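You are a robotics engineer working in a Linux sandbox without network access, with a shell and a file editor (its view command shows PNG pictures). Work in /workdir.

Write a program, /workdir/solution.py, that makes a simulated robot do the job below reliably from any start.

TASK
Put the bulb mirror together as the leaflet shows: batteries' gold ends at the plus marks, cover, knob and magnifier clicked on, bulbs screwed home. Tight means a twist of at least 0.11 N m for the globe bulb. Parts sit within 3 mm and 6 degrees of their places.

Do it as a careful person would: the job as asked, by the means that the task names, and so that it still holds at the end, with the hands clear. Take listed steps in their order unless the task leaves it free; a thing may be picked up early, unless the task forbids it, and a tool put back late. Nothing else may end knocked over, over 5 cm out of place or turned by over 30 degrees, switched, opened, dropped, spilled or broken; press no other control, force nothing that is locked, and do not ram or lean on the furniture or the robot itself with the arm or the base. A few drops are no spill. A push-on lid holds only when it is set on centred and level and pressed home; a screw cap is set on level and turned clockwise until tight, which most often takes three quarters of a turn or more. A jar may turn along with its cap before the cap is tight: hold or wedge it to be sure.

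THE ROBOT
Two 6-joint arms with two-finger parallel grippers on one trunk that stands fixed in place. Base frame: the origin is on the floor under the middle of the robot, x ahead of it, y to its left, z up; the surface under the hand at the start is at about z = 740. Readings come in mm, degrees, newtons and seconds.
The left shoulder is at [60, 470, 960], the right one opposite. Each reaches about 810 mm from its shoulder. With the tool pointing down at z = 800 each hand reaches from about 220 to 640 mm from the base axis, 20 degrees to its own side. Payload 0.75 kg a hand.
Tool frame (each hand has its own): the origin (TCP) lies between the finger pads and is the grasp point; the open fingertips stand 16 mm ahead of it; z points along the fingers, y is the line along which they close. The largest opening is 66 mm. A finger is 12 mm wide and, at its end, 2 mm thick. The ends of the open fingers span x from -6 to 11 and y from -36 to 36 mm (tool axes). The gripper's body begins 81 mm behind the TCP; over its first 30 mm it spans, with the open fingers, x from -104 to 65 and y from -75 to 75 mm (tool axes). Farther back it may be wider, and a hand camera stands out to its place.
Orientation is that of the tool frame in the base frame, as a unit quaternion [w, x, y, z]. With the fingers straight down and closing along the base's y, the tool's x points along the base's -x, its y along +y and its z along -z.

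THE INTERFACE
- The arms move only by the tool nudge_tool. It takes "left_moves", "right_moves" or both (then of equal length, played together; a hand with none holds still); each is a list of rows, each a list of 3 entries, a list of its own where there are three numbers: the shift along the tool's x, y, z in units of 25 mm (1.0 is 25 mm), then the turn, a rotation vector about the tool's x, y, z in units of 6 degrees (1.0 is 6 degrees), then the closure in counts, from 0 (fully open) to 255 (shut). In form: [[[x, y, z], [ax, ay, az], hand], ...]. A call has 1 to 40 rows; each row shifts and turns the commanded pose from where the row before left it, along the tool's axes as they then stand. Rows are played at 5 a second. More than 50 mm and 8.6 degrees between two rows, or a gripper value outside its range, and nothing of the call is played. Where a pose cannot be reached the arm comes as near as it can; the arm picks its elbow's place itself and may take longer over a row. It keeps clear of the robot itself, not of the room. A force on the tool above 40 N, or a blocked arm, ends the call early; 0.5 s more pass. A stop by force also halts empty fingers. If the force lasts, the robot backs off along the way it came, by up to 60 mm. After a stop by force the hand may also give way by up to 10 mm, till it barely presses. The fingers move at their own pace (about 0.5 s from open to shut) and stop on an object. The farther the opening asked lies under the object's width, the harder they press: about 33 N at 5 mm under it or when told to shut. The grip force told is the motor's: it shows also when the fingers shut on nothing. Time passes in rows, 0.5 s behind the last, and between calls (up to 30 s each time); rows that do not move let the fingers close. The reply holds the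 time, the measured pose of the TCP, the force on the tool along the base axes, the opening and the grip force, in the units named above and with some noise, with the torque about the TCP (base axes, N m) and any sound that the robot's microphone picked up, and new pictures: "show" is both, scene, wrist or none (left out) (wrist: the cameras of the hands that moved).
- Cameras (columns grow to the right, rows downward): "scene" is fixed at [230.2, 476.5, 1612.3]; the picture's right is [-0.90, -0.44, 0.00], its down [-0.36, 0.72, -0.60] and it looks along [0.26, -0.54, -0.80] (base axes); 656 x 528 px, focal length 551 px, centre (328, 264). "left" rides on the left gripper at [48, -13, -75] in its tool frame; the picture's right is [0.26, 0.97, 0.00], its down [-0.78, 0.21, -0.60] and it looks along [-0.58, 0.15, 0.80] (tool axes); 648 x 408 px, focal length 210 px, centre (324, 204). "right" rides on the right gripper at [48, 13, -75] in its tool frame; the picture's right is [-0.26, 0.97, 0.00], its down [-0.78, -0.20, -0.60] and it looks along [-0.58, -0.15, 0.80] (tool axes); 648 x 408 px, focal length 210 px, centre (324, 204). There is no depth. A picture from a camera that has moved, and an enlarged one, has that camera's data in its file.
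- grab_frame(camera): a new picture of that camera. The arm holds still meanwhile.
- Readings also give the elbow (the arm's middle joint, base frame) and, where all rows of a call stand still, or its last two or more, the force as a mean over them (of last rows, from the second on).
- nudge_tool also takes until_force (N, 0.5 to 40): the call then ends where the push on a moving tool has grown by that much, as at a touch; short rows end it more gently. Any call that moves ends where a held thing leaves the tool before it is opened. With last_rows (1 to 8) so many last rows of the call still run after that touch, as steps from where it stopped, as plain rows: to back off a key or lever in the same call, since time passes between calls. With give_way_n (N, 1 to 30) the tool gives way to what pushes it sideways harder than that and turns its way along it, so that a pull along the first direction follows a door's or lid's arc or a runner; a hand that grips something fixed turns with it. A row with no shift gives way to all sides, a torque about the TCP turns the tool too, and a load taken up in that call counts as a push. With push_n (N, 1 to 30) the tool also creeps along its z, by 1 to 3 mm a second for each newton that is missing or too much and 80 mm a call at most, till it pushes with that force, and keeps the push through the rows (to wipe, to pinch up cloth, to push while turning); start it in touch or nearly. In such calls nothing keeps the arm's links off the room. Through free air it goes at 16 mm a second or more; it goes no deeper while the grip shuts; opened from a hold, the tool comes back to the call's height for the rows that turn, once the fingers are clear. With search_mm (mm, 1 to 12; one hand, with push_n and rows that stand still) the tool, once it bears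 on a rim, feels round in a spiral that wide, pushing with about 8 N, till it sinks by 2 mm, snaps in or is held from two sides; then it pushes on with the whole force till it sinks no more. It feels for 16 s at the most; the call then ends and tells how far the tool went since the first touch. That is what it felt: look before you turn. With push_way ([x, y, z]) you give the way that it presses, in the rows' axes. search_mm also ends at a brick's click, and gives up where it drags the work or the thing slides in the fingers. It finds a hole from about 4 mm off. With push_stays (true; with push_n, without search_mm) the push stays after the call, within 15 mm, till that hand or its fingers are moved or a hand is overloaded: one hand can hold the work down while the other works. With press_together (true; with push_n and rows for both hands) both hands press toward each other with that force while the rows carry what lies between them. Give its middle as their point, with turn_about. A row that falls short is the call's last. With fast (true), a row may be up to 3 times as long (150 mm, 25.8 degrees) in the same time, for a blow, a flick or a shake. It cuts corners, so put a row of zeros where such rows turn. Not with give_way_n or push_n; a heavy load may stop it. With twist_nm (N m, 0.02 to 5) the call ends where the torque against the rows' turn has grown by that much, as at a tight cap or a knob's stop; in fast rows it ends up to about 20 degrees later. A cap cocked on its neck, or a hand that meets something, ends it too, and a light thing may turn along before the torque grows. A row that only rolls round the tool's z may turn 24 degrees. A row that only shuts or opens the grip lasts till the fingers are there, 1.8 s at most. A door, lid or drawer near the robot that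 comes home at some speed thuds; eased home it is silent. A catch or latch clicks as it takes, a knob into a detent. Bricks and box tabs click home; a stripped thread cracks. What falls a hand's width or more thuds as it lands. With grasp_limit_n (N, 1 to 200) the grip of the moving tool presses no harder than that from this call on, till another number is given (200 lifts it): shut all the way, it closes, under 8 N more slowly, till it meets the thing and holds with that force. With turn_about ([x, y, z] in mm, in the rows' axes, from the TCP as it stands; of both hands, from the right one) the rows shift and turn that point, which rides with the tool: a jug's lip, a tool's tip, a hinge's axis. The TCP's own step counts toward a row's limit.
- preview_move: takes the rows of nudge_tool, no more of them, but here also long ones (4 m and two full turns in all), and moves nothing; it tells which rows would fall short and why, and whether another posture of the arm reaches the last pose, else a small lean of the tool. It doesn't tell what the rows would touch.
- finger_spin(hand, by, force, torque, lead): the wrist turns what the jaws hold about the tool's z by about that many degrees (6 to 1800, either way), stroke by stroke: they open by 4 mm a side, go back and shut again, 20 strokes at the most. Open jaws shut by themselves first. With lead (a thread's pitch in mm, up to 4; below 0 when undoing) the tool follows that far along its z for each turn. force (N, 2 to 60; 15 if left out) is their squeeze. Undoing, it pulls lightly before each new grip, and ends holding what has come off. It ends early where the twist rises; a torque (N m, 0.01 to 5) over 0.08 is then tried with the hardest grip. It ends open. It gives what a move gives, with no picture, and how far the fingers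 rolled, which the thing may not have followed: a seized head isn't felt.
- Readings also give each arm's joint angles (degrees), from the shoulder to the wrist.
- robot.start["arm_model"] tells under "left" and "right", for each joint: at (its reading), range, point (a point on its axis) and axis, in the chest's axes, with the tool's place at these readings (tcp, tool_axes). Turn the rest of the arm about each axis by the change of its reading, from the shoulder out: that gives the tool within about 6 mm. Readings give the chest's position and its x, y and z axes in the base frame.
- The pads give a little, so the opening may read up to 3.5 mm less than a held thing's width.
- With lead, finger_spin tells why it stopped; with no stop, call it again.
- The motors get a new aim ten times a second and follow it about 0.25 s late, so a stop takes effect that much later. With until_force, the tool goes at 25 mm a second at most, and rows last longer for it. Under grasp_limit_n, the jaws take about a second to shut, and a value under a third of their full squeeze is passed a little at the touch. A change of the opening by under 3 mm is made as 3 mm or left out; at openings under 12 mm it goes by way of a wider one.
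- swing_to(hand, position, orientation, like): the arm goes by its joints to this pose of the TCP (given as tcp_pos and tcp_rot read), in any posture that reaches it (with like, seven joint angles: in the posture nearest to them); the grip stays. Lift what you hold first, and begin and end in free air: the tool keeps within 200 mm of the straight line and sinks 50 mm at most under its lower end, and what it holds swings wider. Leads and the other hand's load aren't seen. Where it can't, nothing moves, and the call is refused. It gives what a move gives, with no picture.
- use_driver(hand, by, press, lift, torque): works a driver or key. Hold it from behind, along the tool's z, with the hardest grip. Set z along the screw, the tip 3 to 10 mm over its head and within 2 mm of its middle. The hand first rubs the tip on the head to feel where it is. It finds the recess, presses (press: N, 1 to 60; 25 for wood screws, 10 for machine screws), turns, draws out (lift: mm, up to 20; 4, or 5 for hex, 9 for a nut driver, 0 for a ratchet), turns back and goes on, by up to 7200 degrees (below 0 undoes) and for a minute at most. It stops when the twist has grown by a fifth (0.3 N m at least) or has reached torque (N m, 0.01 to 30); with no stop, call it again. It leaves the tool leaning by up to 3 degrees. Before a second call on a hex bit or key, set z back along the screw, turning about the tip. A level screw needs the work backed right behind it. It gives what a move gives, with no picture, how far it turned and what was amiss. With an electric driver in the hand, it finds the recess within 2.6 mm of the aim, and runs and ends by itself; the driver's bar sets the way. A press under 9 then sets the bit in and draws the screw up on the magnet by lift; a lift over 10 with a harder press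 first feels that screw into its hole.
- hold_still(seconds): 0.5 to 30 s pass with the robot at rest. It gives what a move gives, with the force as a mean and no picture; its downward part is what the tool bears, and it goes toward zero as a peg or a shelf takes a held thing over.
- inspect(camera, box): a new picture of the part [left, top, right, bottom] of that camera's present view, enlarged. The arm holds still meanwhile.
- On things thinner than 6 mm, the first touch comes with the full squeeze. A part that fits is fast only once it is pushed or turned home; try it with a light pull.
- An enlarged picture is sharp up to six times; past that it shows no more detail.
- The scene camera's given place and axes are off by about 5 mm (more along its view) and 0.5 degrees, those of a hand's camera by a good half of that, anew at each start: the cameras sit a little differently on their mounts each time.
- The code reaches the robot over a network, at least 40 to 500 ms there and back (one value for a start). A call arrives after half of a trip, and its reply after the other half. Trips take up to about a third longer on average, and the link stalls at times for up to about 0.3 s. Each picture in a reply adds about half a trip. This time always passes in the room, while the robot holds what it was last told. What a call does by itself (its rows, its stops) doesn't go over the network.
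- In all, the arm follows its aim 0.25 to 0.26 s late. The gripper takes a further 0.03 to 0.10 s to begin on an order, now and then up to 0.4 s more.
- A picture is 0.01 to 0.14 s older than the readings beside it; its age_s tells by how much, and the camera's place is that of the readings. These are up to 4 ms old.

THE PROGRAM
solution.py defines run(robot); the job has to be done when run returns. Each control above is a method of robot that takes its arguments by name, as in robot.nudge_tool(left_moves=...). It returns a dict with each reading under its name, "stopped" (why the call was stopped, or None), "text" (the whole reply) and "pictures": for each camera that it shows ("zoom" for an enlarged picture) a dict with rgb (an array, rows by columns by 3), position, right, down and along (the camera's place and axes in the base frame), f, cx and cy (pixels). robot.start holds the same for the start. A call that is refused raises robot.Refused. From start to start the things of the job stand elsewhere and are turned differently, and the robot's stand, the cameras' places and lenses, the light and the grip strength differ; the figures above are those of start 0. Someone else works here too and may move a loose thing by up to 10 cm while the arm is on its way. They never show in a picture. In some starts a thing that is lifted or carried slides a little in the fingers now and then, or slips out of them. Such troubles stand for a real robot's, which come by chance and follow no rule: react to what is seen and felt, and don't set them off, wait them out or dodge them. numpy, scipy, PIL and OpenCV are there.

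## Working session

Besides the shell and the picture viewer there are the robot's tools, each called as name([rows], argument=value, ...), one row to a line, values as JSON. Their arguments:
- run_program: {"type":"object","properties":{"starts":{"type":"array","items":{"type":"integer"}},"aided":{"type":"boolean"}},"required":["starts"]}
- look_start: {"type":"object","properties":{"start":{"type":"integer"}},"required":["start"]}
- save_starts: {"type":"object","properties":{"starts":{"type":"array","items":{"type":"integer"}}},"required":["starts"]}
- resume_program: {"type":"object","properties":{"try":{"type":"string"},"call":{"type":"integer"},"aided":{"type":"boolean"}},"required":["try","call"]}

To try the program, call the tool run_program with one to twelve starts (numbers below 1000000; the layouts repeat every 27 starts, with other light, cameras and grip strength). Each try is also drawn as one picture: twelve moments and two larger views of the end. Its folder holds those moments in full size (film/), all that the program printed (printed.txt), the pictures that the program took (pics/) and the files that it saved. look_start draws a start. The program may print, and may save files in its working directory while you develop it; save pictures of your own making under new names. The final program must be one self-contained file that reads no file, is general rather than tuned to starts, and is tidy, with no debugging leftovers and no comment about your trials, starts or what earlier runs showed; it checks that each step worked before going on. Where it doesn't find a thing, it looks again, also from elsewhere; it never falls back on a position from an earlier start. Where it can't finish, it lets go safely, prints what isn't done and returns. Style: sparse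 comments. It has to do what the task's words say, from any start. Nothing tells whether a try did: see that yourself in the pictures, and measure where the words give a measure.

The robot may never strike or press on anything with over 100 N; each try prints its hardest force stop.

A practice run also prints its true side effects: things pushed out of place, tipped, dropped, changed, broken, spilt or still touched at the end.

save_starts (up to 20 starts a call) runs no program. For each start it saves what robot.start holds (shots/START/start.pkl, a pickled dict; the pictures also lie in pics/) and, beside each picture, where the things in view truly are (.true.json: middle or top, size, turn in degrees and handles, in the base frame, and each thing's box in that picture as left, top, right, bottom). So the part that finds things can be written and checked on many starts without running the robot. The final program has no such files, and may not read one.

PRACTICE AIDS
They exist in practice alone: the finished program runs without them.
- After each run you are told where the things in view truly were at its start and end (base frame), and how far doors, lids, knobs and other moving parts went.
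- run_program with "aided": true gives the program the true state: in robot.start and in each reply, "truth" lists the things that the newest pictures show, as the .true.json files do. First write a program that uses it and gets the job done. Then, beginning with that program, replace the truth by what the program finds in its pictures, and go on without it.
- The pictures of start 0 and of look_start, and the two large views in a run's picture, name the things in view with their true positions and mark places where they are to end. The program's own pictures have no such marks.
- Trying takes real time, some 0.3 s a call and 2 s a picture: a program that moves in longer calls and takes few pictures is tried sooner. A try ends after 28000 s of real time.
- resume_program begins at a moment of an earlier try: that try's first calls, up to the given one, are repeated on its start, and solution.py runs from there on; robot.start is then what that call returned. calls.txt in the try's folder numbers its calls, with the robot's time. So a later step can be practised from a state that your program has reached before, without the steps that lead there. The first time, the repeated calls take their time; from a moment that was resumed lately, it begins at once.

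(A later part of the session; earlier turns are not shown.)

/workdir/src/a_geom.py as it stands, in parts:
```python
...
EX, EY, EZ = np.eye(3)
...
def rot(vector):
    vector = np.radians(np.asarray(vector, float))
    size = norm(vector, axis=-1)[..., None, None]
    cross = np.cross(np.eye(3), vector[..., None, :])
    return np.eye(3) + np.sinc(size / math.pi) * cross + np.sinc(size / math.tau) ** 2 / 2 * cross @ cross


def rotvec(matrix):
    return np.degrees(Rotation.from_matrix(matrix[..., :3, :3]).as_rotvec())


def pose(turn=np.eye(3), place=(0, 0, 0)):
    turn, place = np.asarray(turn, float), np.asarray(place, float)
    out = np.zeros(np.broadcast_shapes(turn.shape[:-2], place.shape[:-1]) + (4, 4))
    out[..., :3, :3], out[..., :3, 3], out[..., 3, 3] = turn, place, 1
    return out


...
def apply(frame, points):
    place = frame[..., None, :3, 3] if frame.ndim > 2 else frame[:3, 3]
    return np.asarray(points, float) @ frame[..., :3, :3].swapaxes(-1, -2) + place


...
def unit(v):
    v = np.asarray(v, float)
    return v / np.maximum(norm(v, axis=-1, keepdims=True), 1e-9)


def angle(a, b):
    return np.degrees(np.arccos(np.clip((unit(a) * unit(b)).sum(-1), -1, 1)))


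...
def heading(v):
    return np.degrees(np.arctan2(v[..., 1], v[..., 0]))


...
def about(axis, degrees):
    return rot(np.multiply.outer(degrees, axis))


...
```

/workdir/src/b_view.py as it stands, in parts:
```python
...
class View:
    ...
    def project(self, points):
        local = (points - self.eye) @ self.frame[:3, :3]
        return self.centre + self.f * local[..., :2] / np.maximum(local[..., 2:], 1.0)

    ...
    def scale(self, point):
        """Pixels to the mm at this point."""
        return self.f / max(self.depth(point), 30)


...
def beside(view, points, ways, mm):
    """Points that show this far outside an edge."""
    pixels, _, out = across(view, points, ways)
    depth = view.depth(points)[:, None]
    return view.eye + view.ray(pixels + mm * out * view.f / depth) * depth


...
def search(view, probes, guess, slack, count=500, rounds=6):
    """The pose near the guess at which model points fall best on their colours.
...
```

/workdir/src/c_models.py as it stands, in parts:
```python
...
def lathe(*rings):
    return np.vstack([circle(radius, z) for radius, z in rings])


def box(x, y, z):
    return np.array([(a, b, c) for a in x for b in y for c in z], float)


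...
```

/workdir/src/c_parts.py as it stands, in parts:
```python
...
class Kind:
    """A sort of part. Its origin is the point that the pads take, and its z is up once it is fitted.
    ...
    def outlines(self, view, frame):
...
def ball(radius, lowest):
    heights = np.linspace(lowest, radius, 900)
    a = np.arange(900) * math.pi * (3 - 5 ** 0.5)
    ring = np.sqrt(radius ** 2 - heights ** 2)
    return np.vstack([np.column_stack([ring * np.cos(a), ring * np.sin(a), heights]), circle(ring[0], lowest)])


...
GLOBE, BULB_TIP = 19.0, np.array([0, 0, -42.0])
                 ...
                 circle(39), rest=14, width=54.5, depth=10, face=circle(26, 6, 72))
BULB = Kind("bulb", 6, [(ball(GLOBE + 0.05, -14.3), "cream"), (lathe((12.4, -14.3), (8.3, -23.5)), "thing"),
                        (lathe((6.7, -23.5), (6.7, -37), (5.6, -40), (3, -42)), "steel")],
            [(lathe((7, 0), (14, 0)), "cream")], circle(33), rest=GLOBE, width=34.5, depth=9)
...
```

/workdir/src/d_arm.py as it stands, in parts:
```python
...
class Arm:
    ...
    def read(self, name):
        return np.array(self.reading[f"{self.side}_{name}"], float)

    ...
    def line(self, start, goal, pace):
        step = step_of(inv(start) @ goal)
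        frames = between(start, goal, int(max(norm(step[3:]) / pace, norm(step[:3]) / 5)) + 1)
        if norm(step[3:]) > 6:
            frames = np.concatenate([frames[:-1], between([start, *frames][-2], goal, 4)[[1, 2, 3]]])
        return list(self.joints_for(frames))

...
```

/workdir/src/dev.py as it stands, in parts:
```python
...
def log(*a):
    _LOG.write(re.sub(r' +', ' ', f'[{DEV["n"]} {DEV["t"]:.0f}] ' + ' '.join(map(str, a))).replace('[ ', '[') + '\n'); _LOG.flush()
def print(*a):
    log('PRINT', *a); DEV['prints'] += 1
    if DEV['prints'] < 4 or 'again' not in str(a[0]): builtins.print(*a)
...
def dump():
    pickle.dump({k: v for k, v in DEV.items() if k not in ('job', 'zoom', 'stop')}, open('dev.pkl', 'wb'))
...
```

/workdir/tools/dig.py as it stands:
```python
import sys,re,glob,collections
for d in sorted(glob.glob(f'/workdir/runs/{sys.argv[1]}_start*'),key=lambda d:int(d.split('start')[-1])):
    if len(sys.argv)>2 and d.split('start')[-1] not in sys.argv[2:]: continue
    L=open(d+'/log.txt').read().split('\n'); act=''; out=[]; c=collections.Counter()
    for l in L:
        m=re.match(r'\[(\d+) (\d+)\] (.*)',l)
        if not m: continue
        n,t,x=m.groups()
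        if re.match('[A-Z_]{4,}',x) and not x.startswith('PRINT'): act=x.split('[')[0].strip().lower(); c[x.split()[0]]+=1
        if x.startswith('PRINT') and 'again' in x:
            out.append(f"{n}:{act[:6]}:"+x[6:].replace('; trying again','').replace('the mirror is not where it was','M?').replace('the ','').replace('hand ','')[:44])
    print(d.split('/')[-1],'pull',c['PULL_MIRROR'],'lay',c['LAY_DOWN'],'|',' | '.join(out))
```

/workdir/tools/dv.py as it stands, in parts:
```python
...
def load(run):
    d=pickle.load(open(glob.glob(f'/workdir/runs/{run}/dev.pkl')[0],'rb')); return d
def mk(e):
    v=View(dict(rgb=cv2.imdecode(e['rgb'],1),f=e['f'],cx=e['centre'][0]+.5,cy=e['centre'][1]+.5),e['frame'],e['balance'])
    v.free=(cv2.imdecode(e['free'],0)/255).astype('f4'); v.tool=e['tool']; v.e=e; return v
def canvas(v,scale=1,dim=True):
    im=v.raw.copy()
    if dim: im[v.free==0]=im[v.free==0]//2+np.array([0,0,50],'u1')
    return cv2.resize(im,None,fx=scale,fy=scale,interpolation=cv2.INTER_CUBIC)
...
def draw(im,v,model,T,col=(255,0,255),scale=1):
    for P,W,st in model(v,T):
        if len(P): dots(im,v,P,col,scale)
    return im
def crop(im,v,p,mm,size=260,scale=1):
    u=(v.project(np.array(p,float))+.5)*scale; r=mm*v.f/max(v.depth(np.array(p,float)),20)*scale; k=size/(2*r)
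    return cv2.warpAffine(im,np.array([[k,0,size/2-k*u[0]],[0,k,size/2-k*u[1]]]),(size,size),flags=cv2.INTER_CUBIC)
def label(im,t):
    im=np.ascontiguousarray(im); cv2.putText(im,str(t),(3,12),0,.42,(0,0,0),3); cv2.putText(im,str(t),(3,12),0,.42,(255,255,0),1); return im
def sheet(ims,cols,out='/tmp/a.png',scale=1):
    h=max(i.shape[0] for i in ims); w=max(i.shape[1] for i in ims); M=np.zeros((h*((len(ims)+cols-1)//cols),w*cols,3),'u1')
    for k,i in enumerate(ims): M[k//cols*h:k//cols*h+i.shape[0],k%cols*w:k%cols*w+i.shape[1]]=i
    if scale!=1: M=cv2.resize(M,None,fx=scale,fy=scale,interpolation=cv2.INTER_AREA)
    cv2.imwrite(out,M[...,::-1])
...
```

```bash
cd /workdir; sed -n '/^\[130 /,/^\[146 /p' runs/020_start5/log.txt | cut -c1-170; echo; sed -n '/^\[25[0-9] /,/^\[540 /p' runs/020_start8/log.txt | grep -v -E " mirror |rolled|torque grew| loose |pickup" | cut -c1-150
```

```text
[130 378] fit battery held share 0.88 hits 58 change [-0. -0.3 -0.5 0.1 0.3 1. ] true-est [-0.7 1.3 0.5] tilt 0/0
[130 378] INSERT left battery 2
[131 381] mirror l share 0.93 hits 237 innov [0.1 -0. 0. -0.4 -0.8 -0.1] M [410.3 -117.9 -92.1] true [410.0, -117.0, -92.0]
[132 381] fit battery held share 0.79 hits 53 change [0. 0.6 0.6 -0.6 0.2 0.3] true-est [-0.2 1.6 0.9] tilt 0/1
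[138 389] settle x5 z 791.0 elbow 128 tilt 15 off [-0.5 -1.5 3.1] F [-1.6 0. 8.1] w 12.9
[140 392] bear6 from z 791.8 off [-2.8 -2.4 0.1] F [-0.5 -5.7 13.9] w 12.9
[141 404] text: nudge_tool the left tool went since the first touch: [-19.4, 0.5, -7.3] | stopped in row 3 (left hand): it sank and bears again, or is held from two sides
[142 405] text: nudge_tool heard: thud
[143 406] PRINT battery 2 did not enter; trying again
[143 406] INSERT left battery 2
[144 408] mirror l share 0.88 hits 227 innov [0.1 -0.2 -0. 0.3 -0.2 0.1] M [410. -117.8 -92.1] true [410.0, -116.0, -92.0]
[145 408] fit battery held share 0.85 hits 44 change [-0. 19.4 -0. 0.8 0.2 2.8] true-est [-0.8 2.7 1.4] tilt 22/20
[150 415] settle x4 z 791.0 elbow 107 tilt 35 off [0.6 0.2 -0.6] F [-1.1 2.4 -0.7] w 12.9
[152 418] bear6 from z 778.3 off [0.1 -1.5 0.3] F [5.8 -10.4 10.8] w 12.9
[153 419] bear12 from z 778.6 off [0.2 -1.2 0.3] F [8.9 -17.4 14. ] w 12.9
[156 422] PRESS_HOME battery 2
[159 426] settle x1 z 791.0 elbow 107 tilt 35 off [0.1 -0.5 0. ] F [-4.5 6. 7.1] w 0.0
[161 429] text: nudge_tool heard: snap
[161 429] bear8 from z 788.0 off [1.6 -1.5 -1.7] F [6.6 -10.4 11.8] w 0.0
[164 434] mirror l share 0.90 hits 326 innov [-0.1 -0.1 -0.1 0.6 -0.6 -0.2] M [409.8 -118.1 -92.1] true [410.0, -116.0, -92.0]
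[165 434] fit battery share 0.77 hits 74 change [0.4 -1.6 -0.9 0.5 -0.2 -1.9] true-est [0.1 2.6 0.9] tilt 15/2
[165 434] FETCH battery 1
[165 434] SURVEY battery
[167 440] loose co(422,213) bu(596,250) bu(495,-567) ma(411,-487) bu(478,365) kn(414,-353) bu(561,-437) bu(576,-332) bu(537,124)
[168 445] loose co(422,213) bu(596,250) bu(495,-567) ma(411,-487) bu(478,365) kn(414,-353) bu(561,-437) bu(576,-332) bu(537,124)
[169 451] loose co(422,213) bu(596,250) bu(495,-567) ma(411,-487) bu(478,365) kn(414,-353) bu(561,-437) bu(537,124) bu(579,-330)
[170 455] loose co(422,213) bu(596,250) bu(495,-567) ma(411,-487) bu(478,365) kn(414,-353) bu(561,-437) bu(535,126) bu(579,-330)
[173 464] loose co(422,213) bu(596,250) bu(495,-567) kn(413,-353) bu(478,365) ma(413,-485) bu(561,-437) bu(535,126) bu(577,-330)
[174 470] loose co(422,213) bu(596,250) bu(495,-567) kn(413,-352) bu(478,365) ma(413,-485) bu(561,-437) bu(535,126) bu(578,-331)
[175 475] loose co(422,213) bu(596,250) bu(495,-567) kn(414,-353) bu(478,365) ma(413,-485) bu(561,-437) bu(535,126) bu(578,-331)
[176 479] loose co(422,213) bu(596,250) bu(495,-567) kn(414,-353) bu(478,365) ma(413,-485) bu(561,-437) bu(535,126) bu(578,-331)
[178 483] loose co(422,213) bu(596,250) bu(495,-567) kn(414,-353) bu(478,365) ma(413,-485) bu(561,-437) bu(535,126) bu(578,-331)
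[178 483] SEARCH_MIRROR_TOP
[180 491] mirror l share 0.80 hits 296 innov [-0.2 0.1 0.1 -0.2 1.4 -0.3] M [411.3 -118.3 -92. ] true [410.0, -116.0, -92.0]
[180 491] loose co(422,213) bu(596,250) bu(495,-567) kn(414,-353) bu(478,365) ma(413,-485) bu(561,-437) bu(535,126) bu(578,-331)
[183 504] mirror r share 0.91 hits 312 innov [0.2 0. -0.1 0.2 -0.7 -0. ] M [410.4 -118.5 -92.1] true [410.0, -116.0, -92.0]
[183 504] loose co(422,213) bu(596,250) bu(495,-567) kn(414,-353) bu(478,365) ma(413,-485) bu(561,-437) bu(535,126) bu(578,-331)
[183 504] PRINT no battery was found; trying again
[184 509] PRINT Not done: battery 1, cover, knob, magnifier, left bulb 1, left bulb 2, left bulb 3, right bulb 1, right bulb 2, right bulb 3
[184 509] END

[253 470] fit magnifier share 0.78 hits 180 change [0.5 1.3 -0.1 -0.4 0. -0.6] true-est [-1.8 1.4 -1.4] tilt 1/1
[253 470] FETCH left bulb 1
[257 480] fit bulb share 0.83 hits 127 change [0.3 2.1 0. 0.3 -0. -0.4] true-est [-2.2 0.6 -0.6] tilt 0/1
[261 486] settle x1 z 796.3 elbow 97 tilt 27 off [-1. 0.1 0.9] F [-2.2 0.9 1.9] w 52.0
[264 489] fit bulb held share 0.82 hits 113 change [0.5 -1.6 -0.2 0.1 -0.3 0.3] true-est [-2.1 0.8 0.1] tilt 1/1
[264 489] INSERT left left bulb 1
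[265 493] FIND_MIRROR
[275 514] FETCH left bulb 1
[276 516] text: nudge_tool heard: thud, thud
[279 527] fit bulb held share 0.81 hits 131 change [2. 1.4 -0. 0.6 -4. -0.5] true-est [-2.9 1. 0.4] tilt 73/71
[284 534] settle x2 z 768.6 elbow 98 tilt 39 off [-0.2 -0.4 -0.2] F [1.3 -1. -1.3] w 51.0
[287 537] fit bulb held share 0.74 hits 103 change [0.4 -0. -0.2 -0.2 0.2 0.7] true-est [-1.9 0.9 0.6] tilt 72/70
[287 537] INSERT left left bulb 1
[288 543] FIND_MIRROR
[298 564] FETCH left bulb 1
[301 573] fit bulb share 0.74 hits 118 change [-1.1 0.2 0. 0.3 -0.1 -0.3] true-est [-3.2 2.3 -0.3] tilt 73/71
[306 580] settle x2 z 769.3 elbow 86 tilt 39 off [-0.1 0.2 0.1] F [2.5 -1.1 -0.8] w 52.0
[309 583] fit bulb held share 0.69 hits 96 change [0.1 -0.3 0.8 -0.3 -0.1 -0. ] true-est [-3. 2.2 -0.1] tilt 73/71
[309 583] INSERT right left bulb 1
[311 592] fit bulb held share 0.71 hits 100 change [0.4 2.1 -3. 0.4 0.1 -0.2] true-est [-1.5 1.1 -1.1] tilt 2/2
[317 598] settle x5 z 787.0 elbow 80 tilt 34 off [0.1 1.3 1.3] F [0.2 -1. 1.6] w 35.0
[319 601] bear2 from z 776.4 off [0.3 -1.3 -0.7] F [-0.8 1.5 2. ] w 35.0
[322 604] SCREW_HOME left bulb 1
[325 608] fit bulb share 0.62 hits 67 change [0.1 -0. 0.1 -0.3 0.6 2.6] true-est [-1.1 1. -0.6] tilt 1/0
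[356 667] fit bulb share 1.00 hits 115 change [-0. 0.2 -0. 0. 0.3 -5.4] true-est [-0.9 1. -0.6] tilt 1/0
[356 667] FETCH left bulb 2
[359 673] fit bulb share 0.81 hits 121 change [-0.6 0.9 -0. 0.3 0. -0.3] true-est [-2.8 1.8 -0.8] tilt 0/0
[363 679] settle x1 z 796.5 elbow 95 tilt 28 off [-0.9 0. -0.8] F [-5. -0.9 2.9] w 51.0
[366 682] fit bulb held share 0.79 hits 108 change [0.2 -0.7 -0.4 0.8 0.5 0.5] true-est [-3.6 1.9 -0.4] tilt 0/1
[366 682] INSERT right left bulb 2
[368 686] fit bulb held share 0.61 hits 82 change [0.4 -1.6 0.2 0.1 -0.2 0.2] true-est [-2.6 0.1 -1.7] tilt 1/2
[370 690] settle x1 z 787.0 elbow 72 tilt 26 off [-0.3 0.4 0.4] F [-2.7 -3.1 1.4] w 36.0
[372 692] bear2 from z 776.2 off [0.8 0.3 -1.3] F [1.6 1.9 0.4] w 36.0
[375 695] SCREW_HOME left bulb 2
[378 700] fit bulb share 1.00 hits 109 change [-0.1 -0. -0. 0.1 0.9 3.1] true-est [-1.3 0.8 -1.1] tilt 1/0
[412 759] fit bulb share 1.00 hits 114 change [-0.1 0.2 -0. -0.1 -0.2 -5.1] true-est [-1.1 0.1 -0.9] tilt 1/0
[412 759] FETCH left bulb 3
[415 766] fit bulb share 0.56 hits 102 change [1.1 0.3 -0. 1. -0.1 0.1] true-est [-2.6 0.9 -1. ] tilt 72/74
[421 776] settle x3 z 773.4 elbow 132 tilt 6 off [-1.1 0.1 -4.6] F [8.8 1.2 -2.9] w 51.0
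[424 778] fit bulb held share 0.58 hits 88 change [0.9 -8.7 -1.9 1. 0.2 -0.4] true-est [-3.8 1.3 1.5] tilt 73/66
[424 778] INSERT right left bulb 3
[424 778] LAY_DOWN right 
[428 788] FETCH left bulb 3
[431 792] fit bulb share 0.81 hits 129 change [-2.6 -0.2 0. 0. 0. -0. ] true-est [-2.8 2.4 -1.4] tilt 72/71
[435 799] settle x1 z 765.5 elbow 76 tilt 39 off [0.8 0.5 1.3] F [-4.4 -1.6 2. ] w 51.0
[438 802] fit bulb held share 0.83 hits 119 change [-0.5 1.6 -1.9 0.6 0. -0.1] true-est [-3.1 1.6 -0.6] tilt 72/72
[438 802] INSERT right left bulb 3
[440 807] fit bulb held share 0.61 hits 88 change [-13.2 1.3 -0. -0. -0.1 0.1] true-est [-5.3 1.3 -2.1] tilt 1/14
[445 813] settle x4 z 787.0 elbow 63 tilt 38 off [0.4 0.3 0.2] F [-1.8 -0.3 1.8] w 36.0
[447 815] bear2 from z 782.7 off [0.8 0.3 -0.2] F [3.4 1.5 7.8] w 36.0
[448 828] text: nudge_tool the right tool went since the first touch: [5.5, -9.6, -3.8]
[452 832] text: swing_to heard: thud, thud
[452 832] SCREW_HOME left bulb 3
[455 836] fit bulb share 0.08 hits 9 change [0. 0.1 -0.1 -0.1 0.1 0. ] true-est [-6.3 65.7 -6. ] tilt 1/0
[455 836] PRINT left bulb 3 is not in its seat; trying again
[455 836] FETCH left bulb 3
[456 840] text: nudge_tool heard: thud, thud
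[459 850] fit bulb held share 0.55 hits 99 change [-5.4 -3.9 -0. 1.5 0.7 0.3] true-est [-4.5 1. 3.4] tilt 90/71
[464 860] settle x2 z 767.5 elbow 132 tilt 22 off [-0. 0. -0.3] F [-1.1 1.3 -0.6] w 51.0
[467 863] fit bulb held share 0.42 hits 66 change [-1.5 -0.2 -0.2 1.4 0.5 1.3] true-est [-4.7 2.3 5.2] tilt 91/72
[467 863] INSERT left left bulb 3
[467 863] LAY_DOWN left 
[471 873] FETCH left bulb 3
[474 878] fit bulb share 0.84 hits 140 change [-0.8 0.2 0. -0.3 0.1 0.4] true-est [-2.6 0.6 0.2] tilt 72/70
[480 886] settle x3 z 765.2 elbow 78 tilt 30 off [-0.9 -0.4 0.4] F [0.4 -0.5 1.7] w 51.8
[483 889] fit bulb held share 0.88 hits 127 change [1. -0.5 3. 0.2 0.2 -0. ] true-est [-2.2 1.4 0.7] tilt 72/69
[483 889] INSERT left left bulb 3
[485 895] fit bulb held share 0.57 hits 82 change [0.2 -2.3 -0.7 0.9 0. 0. ] true-est [-2.6 3. 0. ] tilt 4/2
[491 902] settle x5 z 787.0 elbow 137 tilt 37 off [0.4 0.3 -2.4] F [3.6 -9.5 -1.4] w 36.0
[493 905] bear2 from z 781.4 off [0.6 -1.4 0.1] F [0.3 2. 8.2] w 36.0
[494 914] text: nudge_tool the left tool went since the first touch: [3.3, -1.8, -8.5] | stopped in row 3 (left hand): it sank and bears again, or is 
[498 918] SCREW_HOME left bulb 3
[502 931] fit bulb share 0.99 hits 109 change [0. 0.1 -0.2 0.5 0.3 3.3] true-est [-2. 1.4 -1.3] tilt 1/0
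[537 994] fit bulb share 1.00 hits 115 change [0.1 0. -0. 0. -0. -4.8] true-est [-1.4 1. -1.2] tilt 1/0
[537 994] FETCH right bulb 1
[537 994] SURVEY bulb
```

```bash
cd /workdir; cat > /tmp/p.py <<'E'
import re,glob,numpy as np
n=0
for d in sorted(glob.glob('/workdir/runs/020_start*'),key=lambda d:int(d.split('start')[-1])):
    act=''; s=d.split('start')[-1]; M=np.zeros(2)
    for l in open(d+'/log.txt'):
        m=re.match(r'\[(\d+) (\d+)\] ([A-Z_]{4,})',l)
        if m and m[3]!='PRINT': act=m[3]
        if m:=re.search(r' M \[(\S+) (\S+) .*true \[(\S+), (\S+),',l): M=np.array([float(m[3])-float(m[1]),float(m[4])-float(m[2])])
        if m:=re.search(r'\[(\d+) \d+\] fit (\w+) held share (\S+) hits (\d+) change \[(.*?)\] true-est \[(.*?)\] tilt (\d+)/(\d+)',l):
            c=np.array(m[5].split(),float); e=np.array(m[6].split(),float); e[:2]-=M; n+=1
            dt=abs(int(m[7])-int(m[8])) if m[2]!='battery' else 0
            if abs(c[:2]).max()>5 or abs(c[3:]).max()>2 or abs(e).max()>2.6 or dt>4 or float(m[3])<.55: print(s,m[1],act[:3],m[2],m[3],'chg',c.round().astype(int),'err',e.round(1),m[7],m[8])
print(n)
E
python /tmp/p.py; python tools/ins.py 020 bulb | cut -c1-110 | awk '{printf "%s ;", $0; if (NR%2==0) print ""}'
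```

```text
0 147 INS knob 0.79 chg [ 4 -2  0  0  0 -1] err [ 1.  -0.5  3.2] 2 5
0 483 INS bulb 0.54 chg [0 0 1 0 0 0] err [-0.9 -0.9  0.3] 3 1
0 565 FET bulb 0.47 chg [-2  1  1  0  0  0] err [ 0.5 -1.5  0.7] 72 72
0 612 INS bulb 0.77 chg [ 1 -6  0  1  0  0] err [-1.7  1.3 -0. ] 4 6
2 68 FET battery 0.96 chg [ 0 -1  0  0  0  0] err [-2.9 -0.1  0.6] 1 1
2 94 FET battery 0.90 chg [ 0  2  0  0  0 -1] err [-3.8 -0.8  1.9] 13 2
2 158 FET cover 0.78 chg [ 1  0  0 -1  0  0] err [-2.9  0.6  0.7] 1 1
4 220 INS magnifier 0.52 chg [0 3 0 0 0 1] err [ 0.3  0.7 -0.1] 1 4
4 385 FET bulb 0.69 chg [ 0 -1  1 -1  0  0] err [0.7 1.4 0.4] 73 67
4 602 SUR bulb 0.52 chg [ 4 -1 -1 -3  0  1] err [-2.2 -1.2  0.1] 89 85
4 648 INS bulb 0.39 chg [18  9  1  0  0 -4] err [ 1.1 -3.9 -1. ] 11 21
5 145 INS battery 0.85 chg [ 0 19  0  1  0  3] err [-0.8  0.9  1.4] 22 20
6 70 FET battery 0.90 chg [0 0 0 0 0 0] err [ 3.1 -0.4 -0.2] 0 0
6 185 INS magnifier 0.74 chg [-1 -5  0  0  0 -1] err [-0.8  0.7  0.5] 1 5
6 442 FET bulb 0.71 chg [ 0  1  1 -2  0  2] err [-2.   0.6  0.6] 73 68
6 576 FET bulb 0.70 chg [  8 -10   2  -2   0  -9] err [ 1.1 -0.4 -0.3] 79 79
6 595 FET bulb 0.73 chg [ 6  2 -6  0  0  0] err [ 1.9 -0.6  1.2] 72 68
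7 398 FET bulb 0.52 chg [3 0 1 0 0 0] err [-1.1 -1.3  1.1] 73 68
7 619 FET bulb 0.45 chg [ 4 -4  2  0  0  0] err [ 0.5 -1.2 -0.1] 72 69
8 233 INS magnifier 0.38 chg [-1  5  0  0  0  0] err [ 1.5  0.2 -0.4] 1 5
8 279 FET bulb 0.81 chg [ 2  1  0  1 -4  0] err [-0.9  0.1  0.4] 73 71
8 424 FET bulb 0.58 chg [ 1 -9 -2  1  0  0] err [-2.8  1.3  1.5] 73 66
8 440 INS bulb 0.61 chg [-13   1   0   0   0   0] err [-4.2 -0.1 -2.1] 1 14
8 459 FET bulb 0.55 chg [-5 -4  0  2  1  0] err [-4.2 -0.2  3.4] 90 71
8 467 FET bulb 0.42 chg [-2  0  0  1  0  1] err [-4.4  1.1  5.2] 91 72
9 113 INS battery 0.68 chg [ 0  1  0 -1  0  2] err [-0.2 -1.5 -1.6] 1 1
9 387 FET bulb 0.81 chg [ 1 -6  0 -1 -1 -1] err [ 1.  -0.5  0.1] 77 77
9 446 FET bulb 0.46 chg [ -2 -16  -2   0   0   1] err [-4.6 -0.6  6. ] 92 67
9 462 FET bulb 0.86 chg [10  0 -2 -1  0 -3] err [-1.7  1.2  0.6] 73 71
9 566 FET bulb 0.69 chg [-1  5  5  0  0  0] err [-1.  -1.4  0.9] 72 66
10 373 FET bulb 0.49 chg [-5 -9  1  0  0  0] err [0.4 2.9 3.2] 73 57
10 468 FET bulb 0.70 chg [-2 -2 -3 -2 -1 -1] err [1.  0.6 0.5] 81 78
10 546 FET bulb 0.87 chg [-1  6  8 -2  0  0] err [-0.9  0.   0.9] 79 77
10 565 INS bulb 0.52 chg [ 8 -1  0  0  0  1] err [ 0.6 -2.2 -0. ] 2 9
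11 173 INS knob 0.94 chg [-2  0  0  0  0 -3] err [-0.7  0.8 -0.6] 1 3
11 200 INS magnifier 0.54 chg [-5 -2  0  0  0 -1] err [-1.3  0.1  0.5] 1 5
11 414 FET bulb 0.58 chg [ 1 -1  0  0  0  0] err [-1.   0.5  1.3] 73 68
12 135 FET battery 0.94 chg [ 0  0  0 -1  0  0] err [-3.8 -1.1  0.6] 0 1
12 345 INS magnifier 0.41 chg [ 0 -2  0  0  0  3] err [-0.6 -0.2 -1.8] 0 1
12 380 FET bulb 0.75 chg [ 2  2 -2  1  1  2] err [ 0.2  1.3 -0.3] 1 0
12 443 FET bulb 0.82 chg [-5  0  1  0  0 -2] err [2.7 1.2 0.8] 72 69
12 445 INS bulb 0.65 chg [-1 -2  1  0  0  0] err [-0.5 -3.1 -1.7] 4 3
12 522 INS bulb 0.62 chg [-14  -1   0   0   0   1] err [-2.9 -3.1 -1.5] 3 15
12 547 FET bulb 0.98 chg [-2  4  0 -1  1 -1] err [-3.3  1.7 -0.7] 77 77
12 585 INS bulb 0.61 chg [-5  2  0  0  0  0] err [-1.3 -1.5 -1.2] 1 6
12 643 FET bulb 0.40 chg [-2 -4  2  0  1 -1] err [-2.5  2.8 -0.8] 81 86
12 659 INS bulb 0.63 chg [-1 -4 -1  1  0  0] err [-3.2  0.7 -0. ] 1 3
12 733 FET bulb 0.54 chg [  8 -12   3   0   0   0] err [1.5 3.3 4.6] 71 57
12 748 FET bulb 0.92 chg [ 0 -6  0  1  0  0] err [2.2 0.3 1.3] 65 65
239
bulb ;  0/229L e138 t32 m0.3 -1.0>-1.1 ;
  0/289L e118 t34 m0.6 -0.4>-0.5 ;  0/360R e91 t27 m0.4 -0.3>-1.0 ;
  0/420R e82 t45 m0.7 8.4>8.2 stop ;  0/481R e73 t45 m0.7 8.7>7.5 stop ;
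  0/596R e67 t44 m1.0 8.4>8.3 "he right tool went since the first touch: " ! did not enter ;  0/610R e63 t38 m0.4 -1.0>-1.1 ;
  4/246R e71 t28 m0.6 -0.8>-0.9 ;  4/325R e62 t37 m0.3 -0.7>-0.7 ;
  4/385R e70 t53 m0.4 4.5>4.3 stop ;  4/444L e120 t29 m1.4 0.0>0.0 ;
  4/507L e100 t44 m0.7 0.9>0.1 ;  4/646L e93 t40 m0.5 12.8>12.7 stop ! did not enter ;
  6/215L e105 t41 m0.8 7.1>5.9 stop ;  6/275L e94 t40 m0.4 2.3>0.6 ;
  6/366R e98 t47 m1.7 -0.9>-1.1 ;  6/442R e100 t51 m1.7 8.1>8.1 stop ;
  6/504R e82 t47 m0.6 1.1>-0.6 ;  6/610L e145 t48 m2.2 7.3>-0.6 ;
  7/273L e101 t44 m0.4 4.1>-0.3 ;  7/336R e132 t26 m0.9 -0.6>-0.6 ;
  7/420L e87 t32 m0.7 0.9>-0.5 ;  7/478R e88 t38 m1.7 -0.5>-0.6 ;
  7/538R e105 t57 m0.3 5.6>3.2 ;  7/633L e139 t43 m0.6 8.2>8.3 stop ;
  8/309R e80 t34 m1.3 1.4>0.7 ;  8/366R e72 t26 m0.5 1.2>-0.1 ;
  8/438R e63 t38 m0.5 7.7>7.5 "he right tool went since the first touch: " "rd: thud, thud" ;  8/483L e137 t37 m0.5 6.4>6.5 stop ;
  9/233L e123 t30 m0.5 -0.4>-0.5 ;  9/319L e101 t44 m3.9 0.0>0.0 ;
  9/387L e94 t32 m0.6 -0.4>-0.4 ;  9/462R e105 t35 m0.7 -0.1>-0.2 ;
  9/566R e118 t60 m0.3 9.0>9.0 stop ;  9/639R e82 t34 m0.6 8.1>5.2 "he right tool went since the first touch: " ;
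  10/261L e126 t31 m0.0 -0.5>-0.6 ;  10/314R e145 t27 m1.5 -0.6>-0.6 ;
  10/389R e115 t35 m0.8 0.0>-0.1 ;  10/468R e101 t36 m2.5 6.3>5.6 stop ;
  10/563R e90 t36 m0.6 8.4>7.6 stop ;  10/637R e76 t42 m0.7 0.8>-0.4 ;
  11/236R e86 t27 m0.2 1.2>-0.1 ;  11/296R e75 t29 m0.8 5.4>2.4 ;
  11/354R e65 t25 m0.3 6.9>6.9 stop ;  11/431R e127 t35 m1.2 -0.4>-0.5 ;
  12/380R e81 t27 m3.3 6.7>7.0 stop ;  12/443R e68 t42 m1.0 3.6>0.7 ;
  12/520R e65 t41 m0.6 6.1>6.0 stop "eard: thud, thud, thud" ;  12/583R e63 t31 m0.5 7.1>7.1 stop ;
  12/657R e116 t43 m1.4 6.3>6.2 stop ;  12/748R e118 t25 m0.7 -0.7>-0.9 ;
```

```bash
cd /workdir; cat > /tmp/p.py <<'E'
exec(open('/workdir/tools/dv.py').read())
want={0:(420,481,596),6:(215,442),7:(633,),9:(566,639),10:(563,),11:(354,),12:(380,520,583,657),}
ims=[]
for s,ns in want.items():
    d=load(f'020_start{s}')
    for n in ns:
        e=[e for e in d['views'] if e['tag']=='part' and e['held'] and n<e['n']<n+6][0]
        v=mk(e); im=canvas(v,dim=False); draw(im,v,BULB.edges,e['fit'])
        t=min([t for t in e['truth'] if t['name']=='globe bulb'],key=lambda t:norm(t['centre']-e['fit'][:3,3]))
        ims.append(label(crop(im,v,apply(e['fit'],(0,0,-16)),32,300),f"{s}/{n} {e['share']:.2f} t{t['tilt']}/{angle(e['fit'][:3,2],EZ):.0f}"))
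sheet(ims,5); print(t)
E
python /tmp/p.py
```

```text
{'name': 'globe bulb', 'centre': [537.0, -97.0, 848.0], 'size': [38.0, 38.0, 61.0], 'yaw': -82.0, 'tilt': 1, 'foot_top_z': [817.0, 878.0]}
```

View /tmp/a.png

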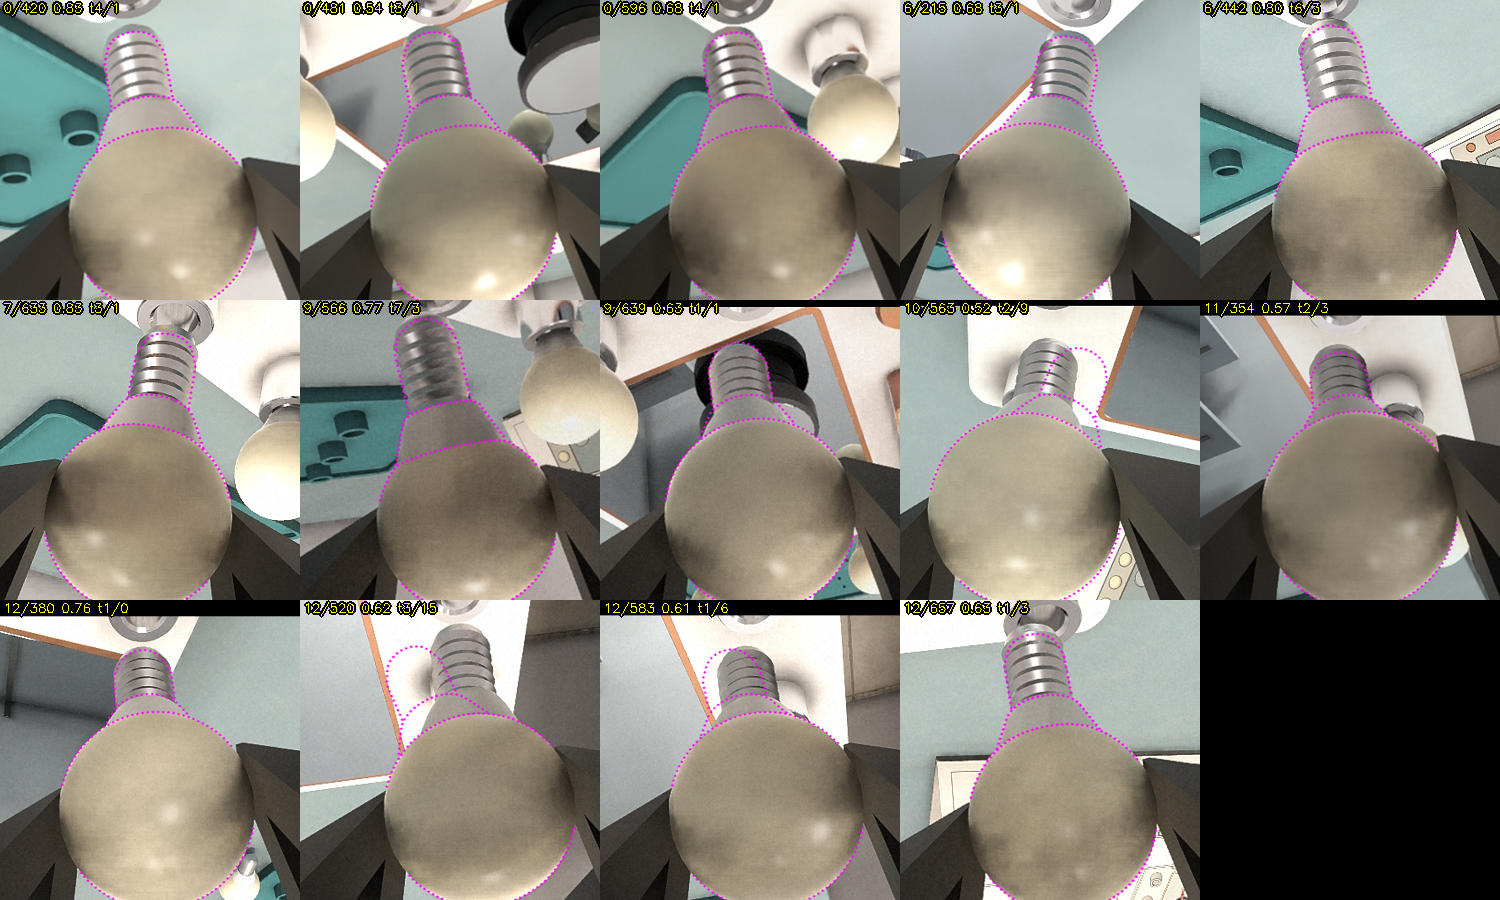

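```bash
cd /workdir; cat > /tmp/p.py <<'E'
exec(open('/workdir/tools/dv.py').read())
C=[]; ALL=[]
for s in (0,6,7,9,10,11,12):
    d=load(f'020_start{s}')
    for e in d['views']:
        if e['tag']=='part' and e['kind']=='bulb':
            e['s']=s; ALL.append(e)
            T=e['fit']; a=angle(T[:3,2],apply(T,(0,0,-32))-e['frame'][:3,3]); C.append((abs(a-90),e))
pickle.dump(ALL,open('/workdir/tools/bulbviews.pkl','wb'))
C=[c for c in C if c[1]['share']>0.72]; C.sort(key=lambda c:c[0]); ims=[]
for a,e in C[:8]:
    v=mk(e); T=e['fit']; z=T[:3,2]; x=unit(np.cross(z,apply(T,(0,0,-32))-v.eye))
    zz,xx=np.meshgrid(np.arange(-46,-12,1/14),np.arange(-12,12,1/14),indexing='ij')
    im=v.read(v.raw.astype('f4'),v.project(T[:3,3]+zz[...,None]*z+xx[...,None]*x)).astype('u1').copy()
    for k in range(-46,-12): cv2.line(im,(0,(k+46)*14),(22 if k%5==0 else 8,(k+46)*14),(255,0,0),1)
    for k in range(-10,11): cv2.line(im,((k+12)*14,0),((k+12)*14,22 if k%5==0 else 8),(255,0,0),1)
    ims.append(label(im,f"{e['s']}/{e['n']} a{a:.0f} {v.scale(T[:3,3]):.1f} {e['held']}"))
sheet(ims,4)
E
python /tmp/p.py
```

```text
(no output)
```

View /tmp/a.png

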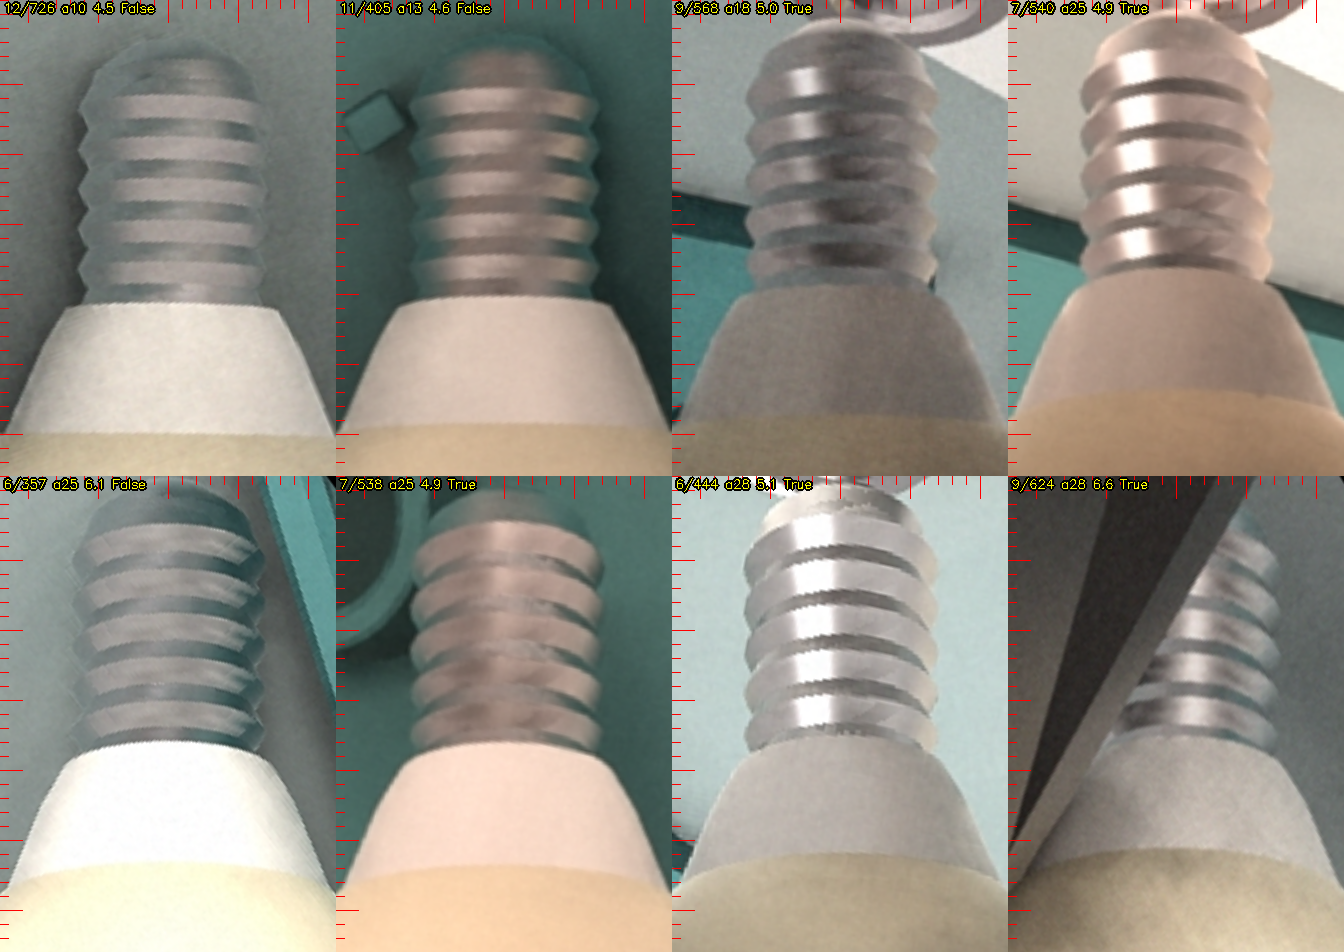

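```bash
cd /workdir
python - <<'E'
p='src/c_parts.py'; s=open(p).read()
s=s.replace("""BULB = Kind("bulb", 6, [(ball(GLOBE + 0.05, -14.3), "cream"), (lathe((12.4, -14.3), (8.3, -23.5)), "thing"),
                        (lathe((6.7, -23.5), (6.7, -37), (5.6, -40), (3, -42)), "steel")],""","""BULB = Kind("bulb", 6, [(ball(GLOBE + 0.05, -15), "cream"), (lathe((11.7, -15), (10.1, -20), (7.7, -24.2)), "thing"),
                        (lathe((6.6, -24.2), (6.6, -38.2), (5.3, -40.6), (2.5, -42.4)), "steel")],""")
open(p,'w').write(s)
E
cat > /tmp/cap.py <<'E'
CRESTS = -26.7 - 2.85 * np.arange(5)
def cap_score(view, frame, turns, W=(1,1,1)):
    ring = about(EZ, heading(apply(inv(frame), view.eye)) + np.arange(-60, 61, 15)) @ EX
    frames = frame @ pose(turns)
    def colours(points, image=view.image):
        return view.read(image, view.project(apply(frames, points.reshape(-1, 3)))).reshape(len(frames), *points.shape[:-1], -1)
    light = np.log(view.image.mean(2) + 20)
    upper, lower = (colours(6.35 * ring + (CRESTS[:, None, None] + dz) * EZ, light)[..., 0] for dz in (0.55, -0.7))
    steps = (upper - lower)
    steps = np.tanh(steps / 0.15).mean(1)
    thread = np.maximum(steps, -0.6 * steps).mean(1)
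    out=[thread]
    for rim, ways, st in list(BULB.outlines(view, frame)):
        if st[0]=='cream': continue
        inner, outer = (colours(apply(inv(frame), beside(view, rim[::2], ways[::2], mm))) for mm in (-0.4, 0.4))
        out.append(np.tanh(norm(inner - outer, axis=-1) / 35).mean(1))
    return np.array(out)
def aim_cap(view, frame, reach, W=(1,.6,.8), dbg=None):
    guess = frame
    for span, step in ((reach, 1.0), (1.5, 0.3)):
        steps = box(*[np.arange(-span, span + 0.01, step)] * 2, (0,))
        S = cap_score(view, frame, rot(steps)); score = np.dot(W[:len(S)], S)
        if dbg is not None and step==1: dbg.append(S)
        frame = frame @ pose(rot(steps[score.argmax()]))
    return frame, score.max()
E
cat > /tmp/p.py <<'E'
exec(open('/workdir/tools/dv.py').read()); exec(open('/tmp/cap.py').read())
ALL=pickle.load(open('/workdir/tools/bulbviews.pkl','rb')); ims=[]; R=[]
t0=time.time()
for e in ALL:
    if not e['held']: continue
    v=mk(e); t=min([t for t in e['truth'] if t['name']=='globe bulb'],key=lambda t:norm(t['centre']-e['fit'][:3,3]))
    G=pose(e['guess'][:3,:3],e['fit'][:3,3])
    T,sc=aim_cap(v,G,18)
    R.append((e['s'],e['n'],t['tilt'],angle(e['fit'][:3,2],EZ),angle(T[:3,2],EZ),sc,angle(T[:3,2],-e['tool'][:3,2]),*rotvec(inv(G)@T)[:2]))
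    if abs(R[-1][4]-t['tilt'])>2.2:
        im=canvas(v,dim=False); draw(im,v,BULB.edges,T)
        ims.append(label(crop(im,v,apply(T,(0,0,-22)),26,240),f"{e['s']}/{e['n']} {sc:.2f} t{t['tilt']}/{R[-1][4]:.0f}"))
R=np.array(R); print(len(R),(time.time()-t0)/len(R))
for m,nm in ((R[:,2]>40,'lying'),(R[:,2]<=40,'upright')):
    print(nm,m.sum(),'old',np.percentile(R[m,3]-R[m,2],[0,10,50,90,100]),'new',np.percentile(R[m,4]-R[m,2],[0,10,50,90,100]))
print(np.percentile(R[:,5],[0,10,50,90]),len(ims)); sheet(ims[:18],6)
E
python /tmp/p.py
```

```text
98 0.040636349697502294
lying 49 old [-24.92  -5.02  -2.35   0.34   4.87] new [-15.12  -1.58  -0.76   0.62   3.03]
upright 49 old [-3.66 -2.73 -0.56  2.14 11.82] new [-1.59 -1.02 -0.37  0.37  0.93]
[0.1  1.35 1.69 1.94] 6
```

View /tmp/a.png

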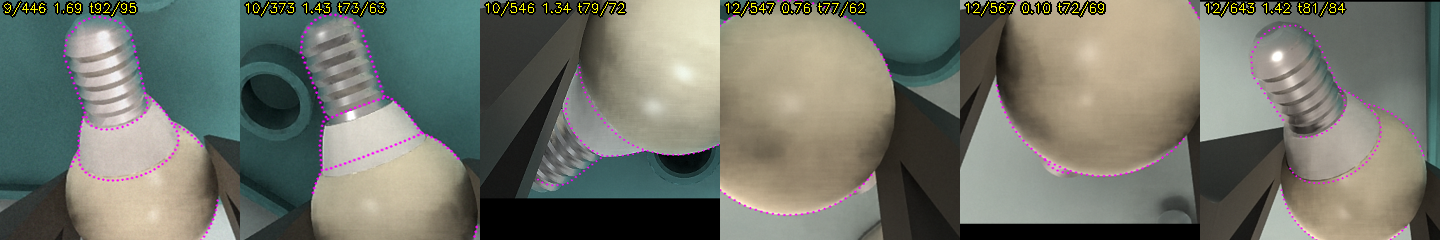

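```bash
cd /workdir; for s in 0 4 6 9 10; do grep -B5 "missed its grip" runs/020_start$s/log.txt | grep -E "pickup|settle|fit |text" | awk -v s=$s '{print s, $0}' | sed -e 's/pickup [a-z]* bulb . //' -e 's/hits [0-9]* change \[[^]]*\]//' | cut -c1-150 | grep -v "cost.*cost" ; done | awk '!/cost/ || NR%1==0' | tail -48
cat > /tmp/p.py <<'E'
exec(open('/workdir/tools/dv.py').read())
import collections; c=collections.Counter()
for s in (0,2,6,7,9,10,11,12):
    for r in load(f'020_start{s}')['rec']:
        for m in re.findall('heard: .*',r[3].get('text','')): c[r[1],m[:30]]+=1
print(c)
E
python /tmp/p.py
```

```text
4 [554 1037] cost 9.9 left [668.2 281.7 757.6] tilt 13 q [-18. 76. 152. 4. 63. -138.]
4 [558 1052] fit bulb share 0.74  true-est [1. 1.1 1.4] tilt 92/89
4 [558 1052] cost 9.6 left [666.7 282.3 757.7] tilt 15 q [-19. 74. 147. 5. 58. -151.]
4 [564 1061] settle x3 z 765.9 elbow 147 tilt 15 off [2.2 -1.6 5.9] F [-1.7 0.6 17.5] w 51.0
4 [565 1063] cost 9.5 left [666.7 282.3 757.7] tilt 15 q [-19. 75. 150. 5. 60. 29.]
4 [568 1072] fit bulb share 0.60  true-est [0.5 1. -0.3] tilt 91/96
4 [568 1072] cost 10.7 left [669.1 282.4 758.1] tilt 12 q [-18. 78. 155. 5. 65. -112.]
4 [573 1084] settle x2 z 766.8 elbow 154 tilt 12 off [-0.3 0.8 0.4] F [-3.7 1.1 18. ] w 52.2
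4 [579 1129] fit bulb share 0.59  true-est [1.3 1.2 -1.7] tilt 90/97
4 [579 1129] cost 11.6 left [669.9 281. 758.2] tilt 17 q [-20. 75. 148. 9. 57. 50.]
4 [583 1137] settle x1 z 767.0 elbow 149 tilt 17 off [-0.5 -0.5 2.3] F [-15.6 5.7 14.3] w 51.5
4 [584 1138] text: nudge_tool stopped in row 1 (left hand): the force on the tool passed its limit at 40 N (the readings are from after the stop)
4 [606 1186] cost 1.5 left [467. 407.8 758. ] tilt 40 q [-29. 47. 80. 58. 49. 45.]
4 [609 1191] fit bulb share 0.75  true-est [1.3 0.1 1. ] tilt 80/78
4 [609 1191] cost 1.6 left [467.1 408.6 757.4] tilt 42 q [-29. 49. 82. 57. 53. 43.]
4 [615 1199] settle x3 z 762.3 elbow 83 tilt 42 off [2.5 -1.6 6.7] F [3. -2.2 -3.2] w 51.0
6 [321 730] cost 4.2 left [561. 118. 764.5] tilt 33 q [-38. 59. 112. 26. 24. 140.]
6 [324 737] fit bulb share 0.74  true-est [-0.1 -2.2 1.2] tilt 81/78
6 [324 737] cost 3.3 left [561.4 117.8 763.2] tilt 31 q [-35. 59. 113. 2. 23. 158.]
6 [330 749] settle x3 z 769.6 elbow 113 tilt 31 off [3.1 -1.8 4.5] F [0.5 0.7 9.3] w 51.0
6 [331 751] cost 5.3 left [561.4 117.8 763.2] tilt 31 q [-35. 59. 113. 2. 23. 158.]
6 [334 755] fit bulb share 0.77  true-est [0.3 -2. 0.7] tilt 81/78
6 [334 755] cost 5.3 left [559.1 118.8 763.7] tilt 31 q [-35. 59. 112. 0. 23. 160.]
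6 [340 767] settle x3 z 770.1 elbow 112 tilt 31 off [2. -0.8 9.1] F [-13.2 10. 20.5] w 51.1
6 [341 769] cost 3.7 left [559.1 118.8 763.7] tilt 18 q [-36. 66. 132. 6. 50. -19.]
6 [344 779] fit bulb share 0.84  true-est [0.2 -2.1 0.1] tilt 81/81
6 [344 779] cost 3.7 left [566.1 115.7 763.8] tilt 21 q [-34. 65. 129. -6. 44. 6.]
6 [350 792] settle x3 z 773.1 elbow 130 tilt 21 off [0. 1.1 -0.8] F [-0.6 1.8 -0.1] w 51.2
6 [419 947] cost 3.3 right [551.8 -406.8 763.8] tilt 5 q [9. 56. 113. -6. 61. 127.]
6 [423 962] fit bulb share 0.88  true-est [-1.4 -1.4 -0.1] tilt 72/70
6 [423 962] cost 4.9 right [552.3 -410.6 764. ] tilt 23 q [11. 73. 143. -9. 94. -51.]
6 [429 978] settle x3 z 771.3 elbow 144 tilt 23 off [-0.6 0.4 7.6] F [-10.4 -0.1 29. ] w 48.9
6 [554 1255] cost 5.4 left [558.3 121.9 763.6] tilt 21 q [-35. 63. 125. 3. 41. -8.]
6 [558 1269] fit bulb share 0.75  true-est [-0.6 -2.6 1.1] tilt 106/100
6 [558 1269] cost 5.6 left [558.3 122.1 763.9] tilt 28 q [-33. 60. 116. -10. 30. 14.]
6 [564 1281] settle x3 z 773.0 elbow 116 tilt 28 off [1. -1.6 5.5] F [-8.5 6.3 20.1] w 50.8
9 [365 680] cost 3.6 left [585.1 340.6 764.9] tilt 44 q [-22. 51. 86. 104. 21. 69.]
9 [368 686] fit bulb share 0.81  true-est [3.4 -3.9 1. ] tilt 89/86
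9 [368 686] cost 3.5 left [584.1 340.4 764.8] tilt 45 q [-25. 52. 89. 90. 28. 86.]
9 [374 696] settle x3 z 769.5 elbow 89 tilt 45 off [3. -3.1 8. ] F [-4.7 -1.5 12.5] w 51.0
10 [436 1031] cost 2.4 right [568. -355.8 764. ] tilt 44 q [2. 49. 83. 99. 26. 67.]
10 [440 1046] fit bulb share 0.78  true-est [-1. 2.4 0.4] tilt 84/81
10 [440 1046] cost 2.2 right [568.1 -355. 763.4] tilt 42 q [3. 49. 83. 96. 24. 73.]
10 [446 1057] settle x3 z 768.4 elbow 84 tilt 42 off [3.1 -2.1 4.3] F [7.6 0.2 8.5] w 51.3
10 [447 1059] cost 4.2 right [568.1 -355. 763.4] tilt 42 q [3. 49. 83. 96. 24. 73.]
10 [450 1063] fit bulb share 0.78  true-est [-0.8 2.6 0.9] tilt 83/80
10 [450 1063] cost 4.2 right [566. -355.3 763.1] tilt 41 q [3. 48. 83. 93. 24. 75.]
10 [456 1075] settle x3 z 768.2 elbow 83 tilt 41 off [2.7 -1.4 4.4] F [2.7 0.6 14.8] w 50.6
Counter({('nudge_tool', 'heard: snap'): 35, ('nudge_tool', 'heard: thud, thud, thud'): 1})
```

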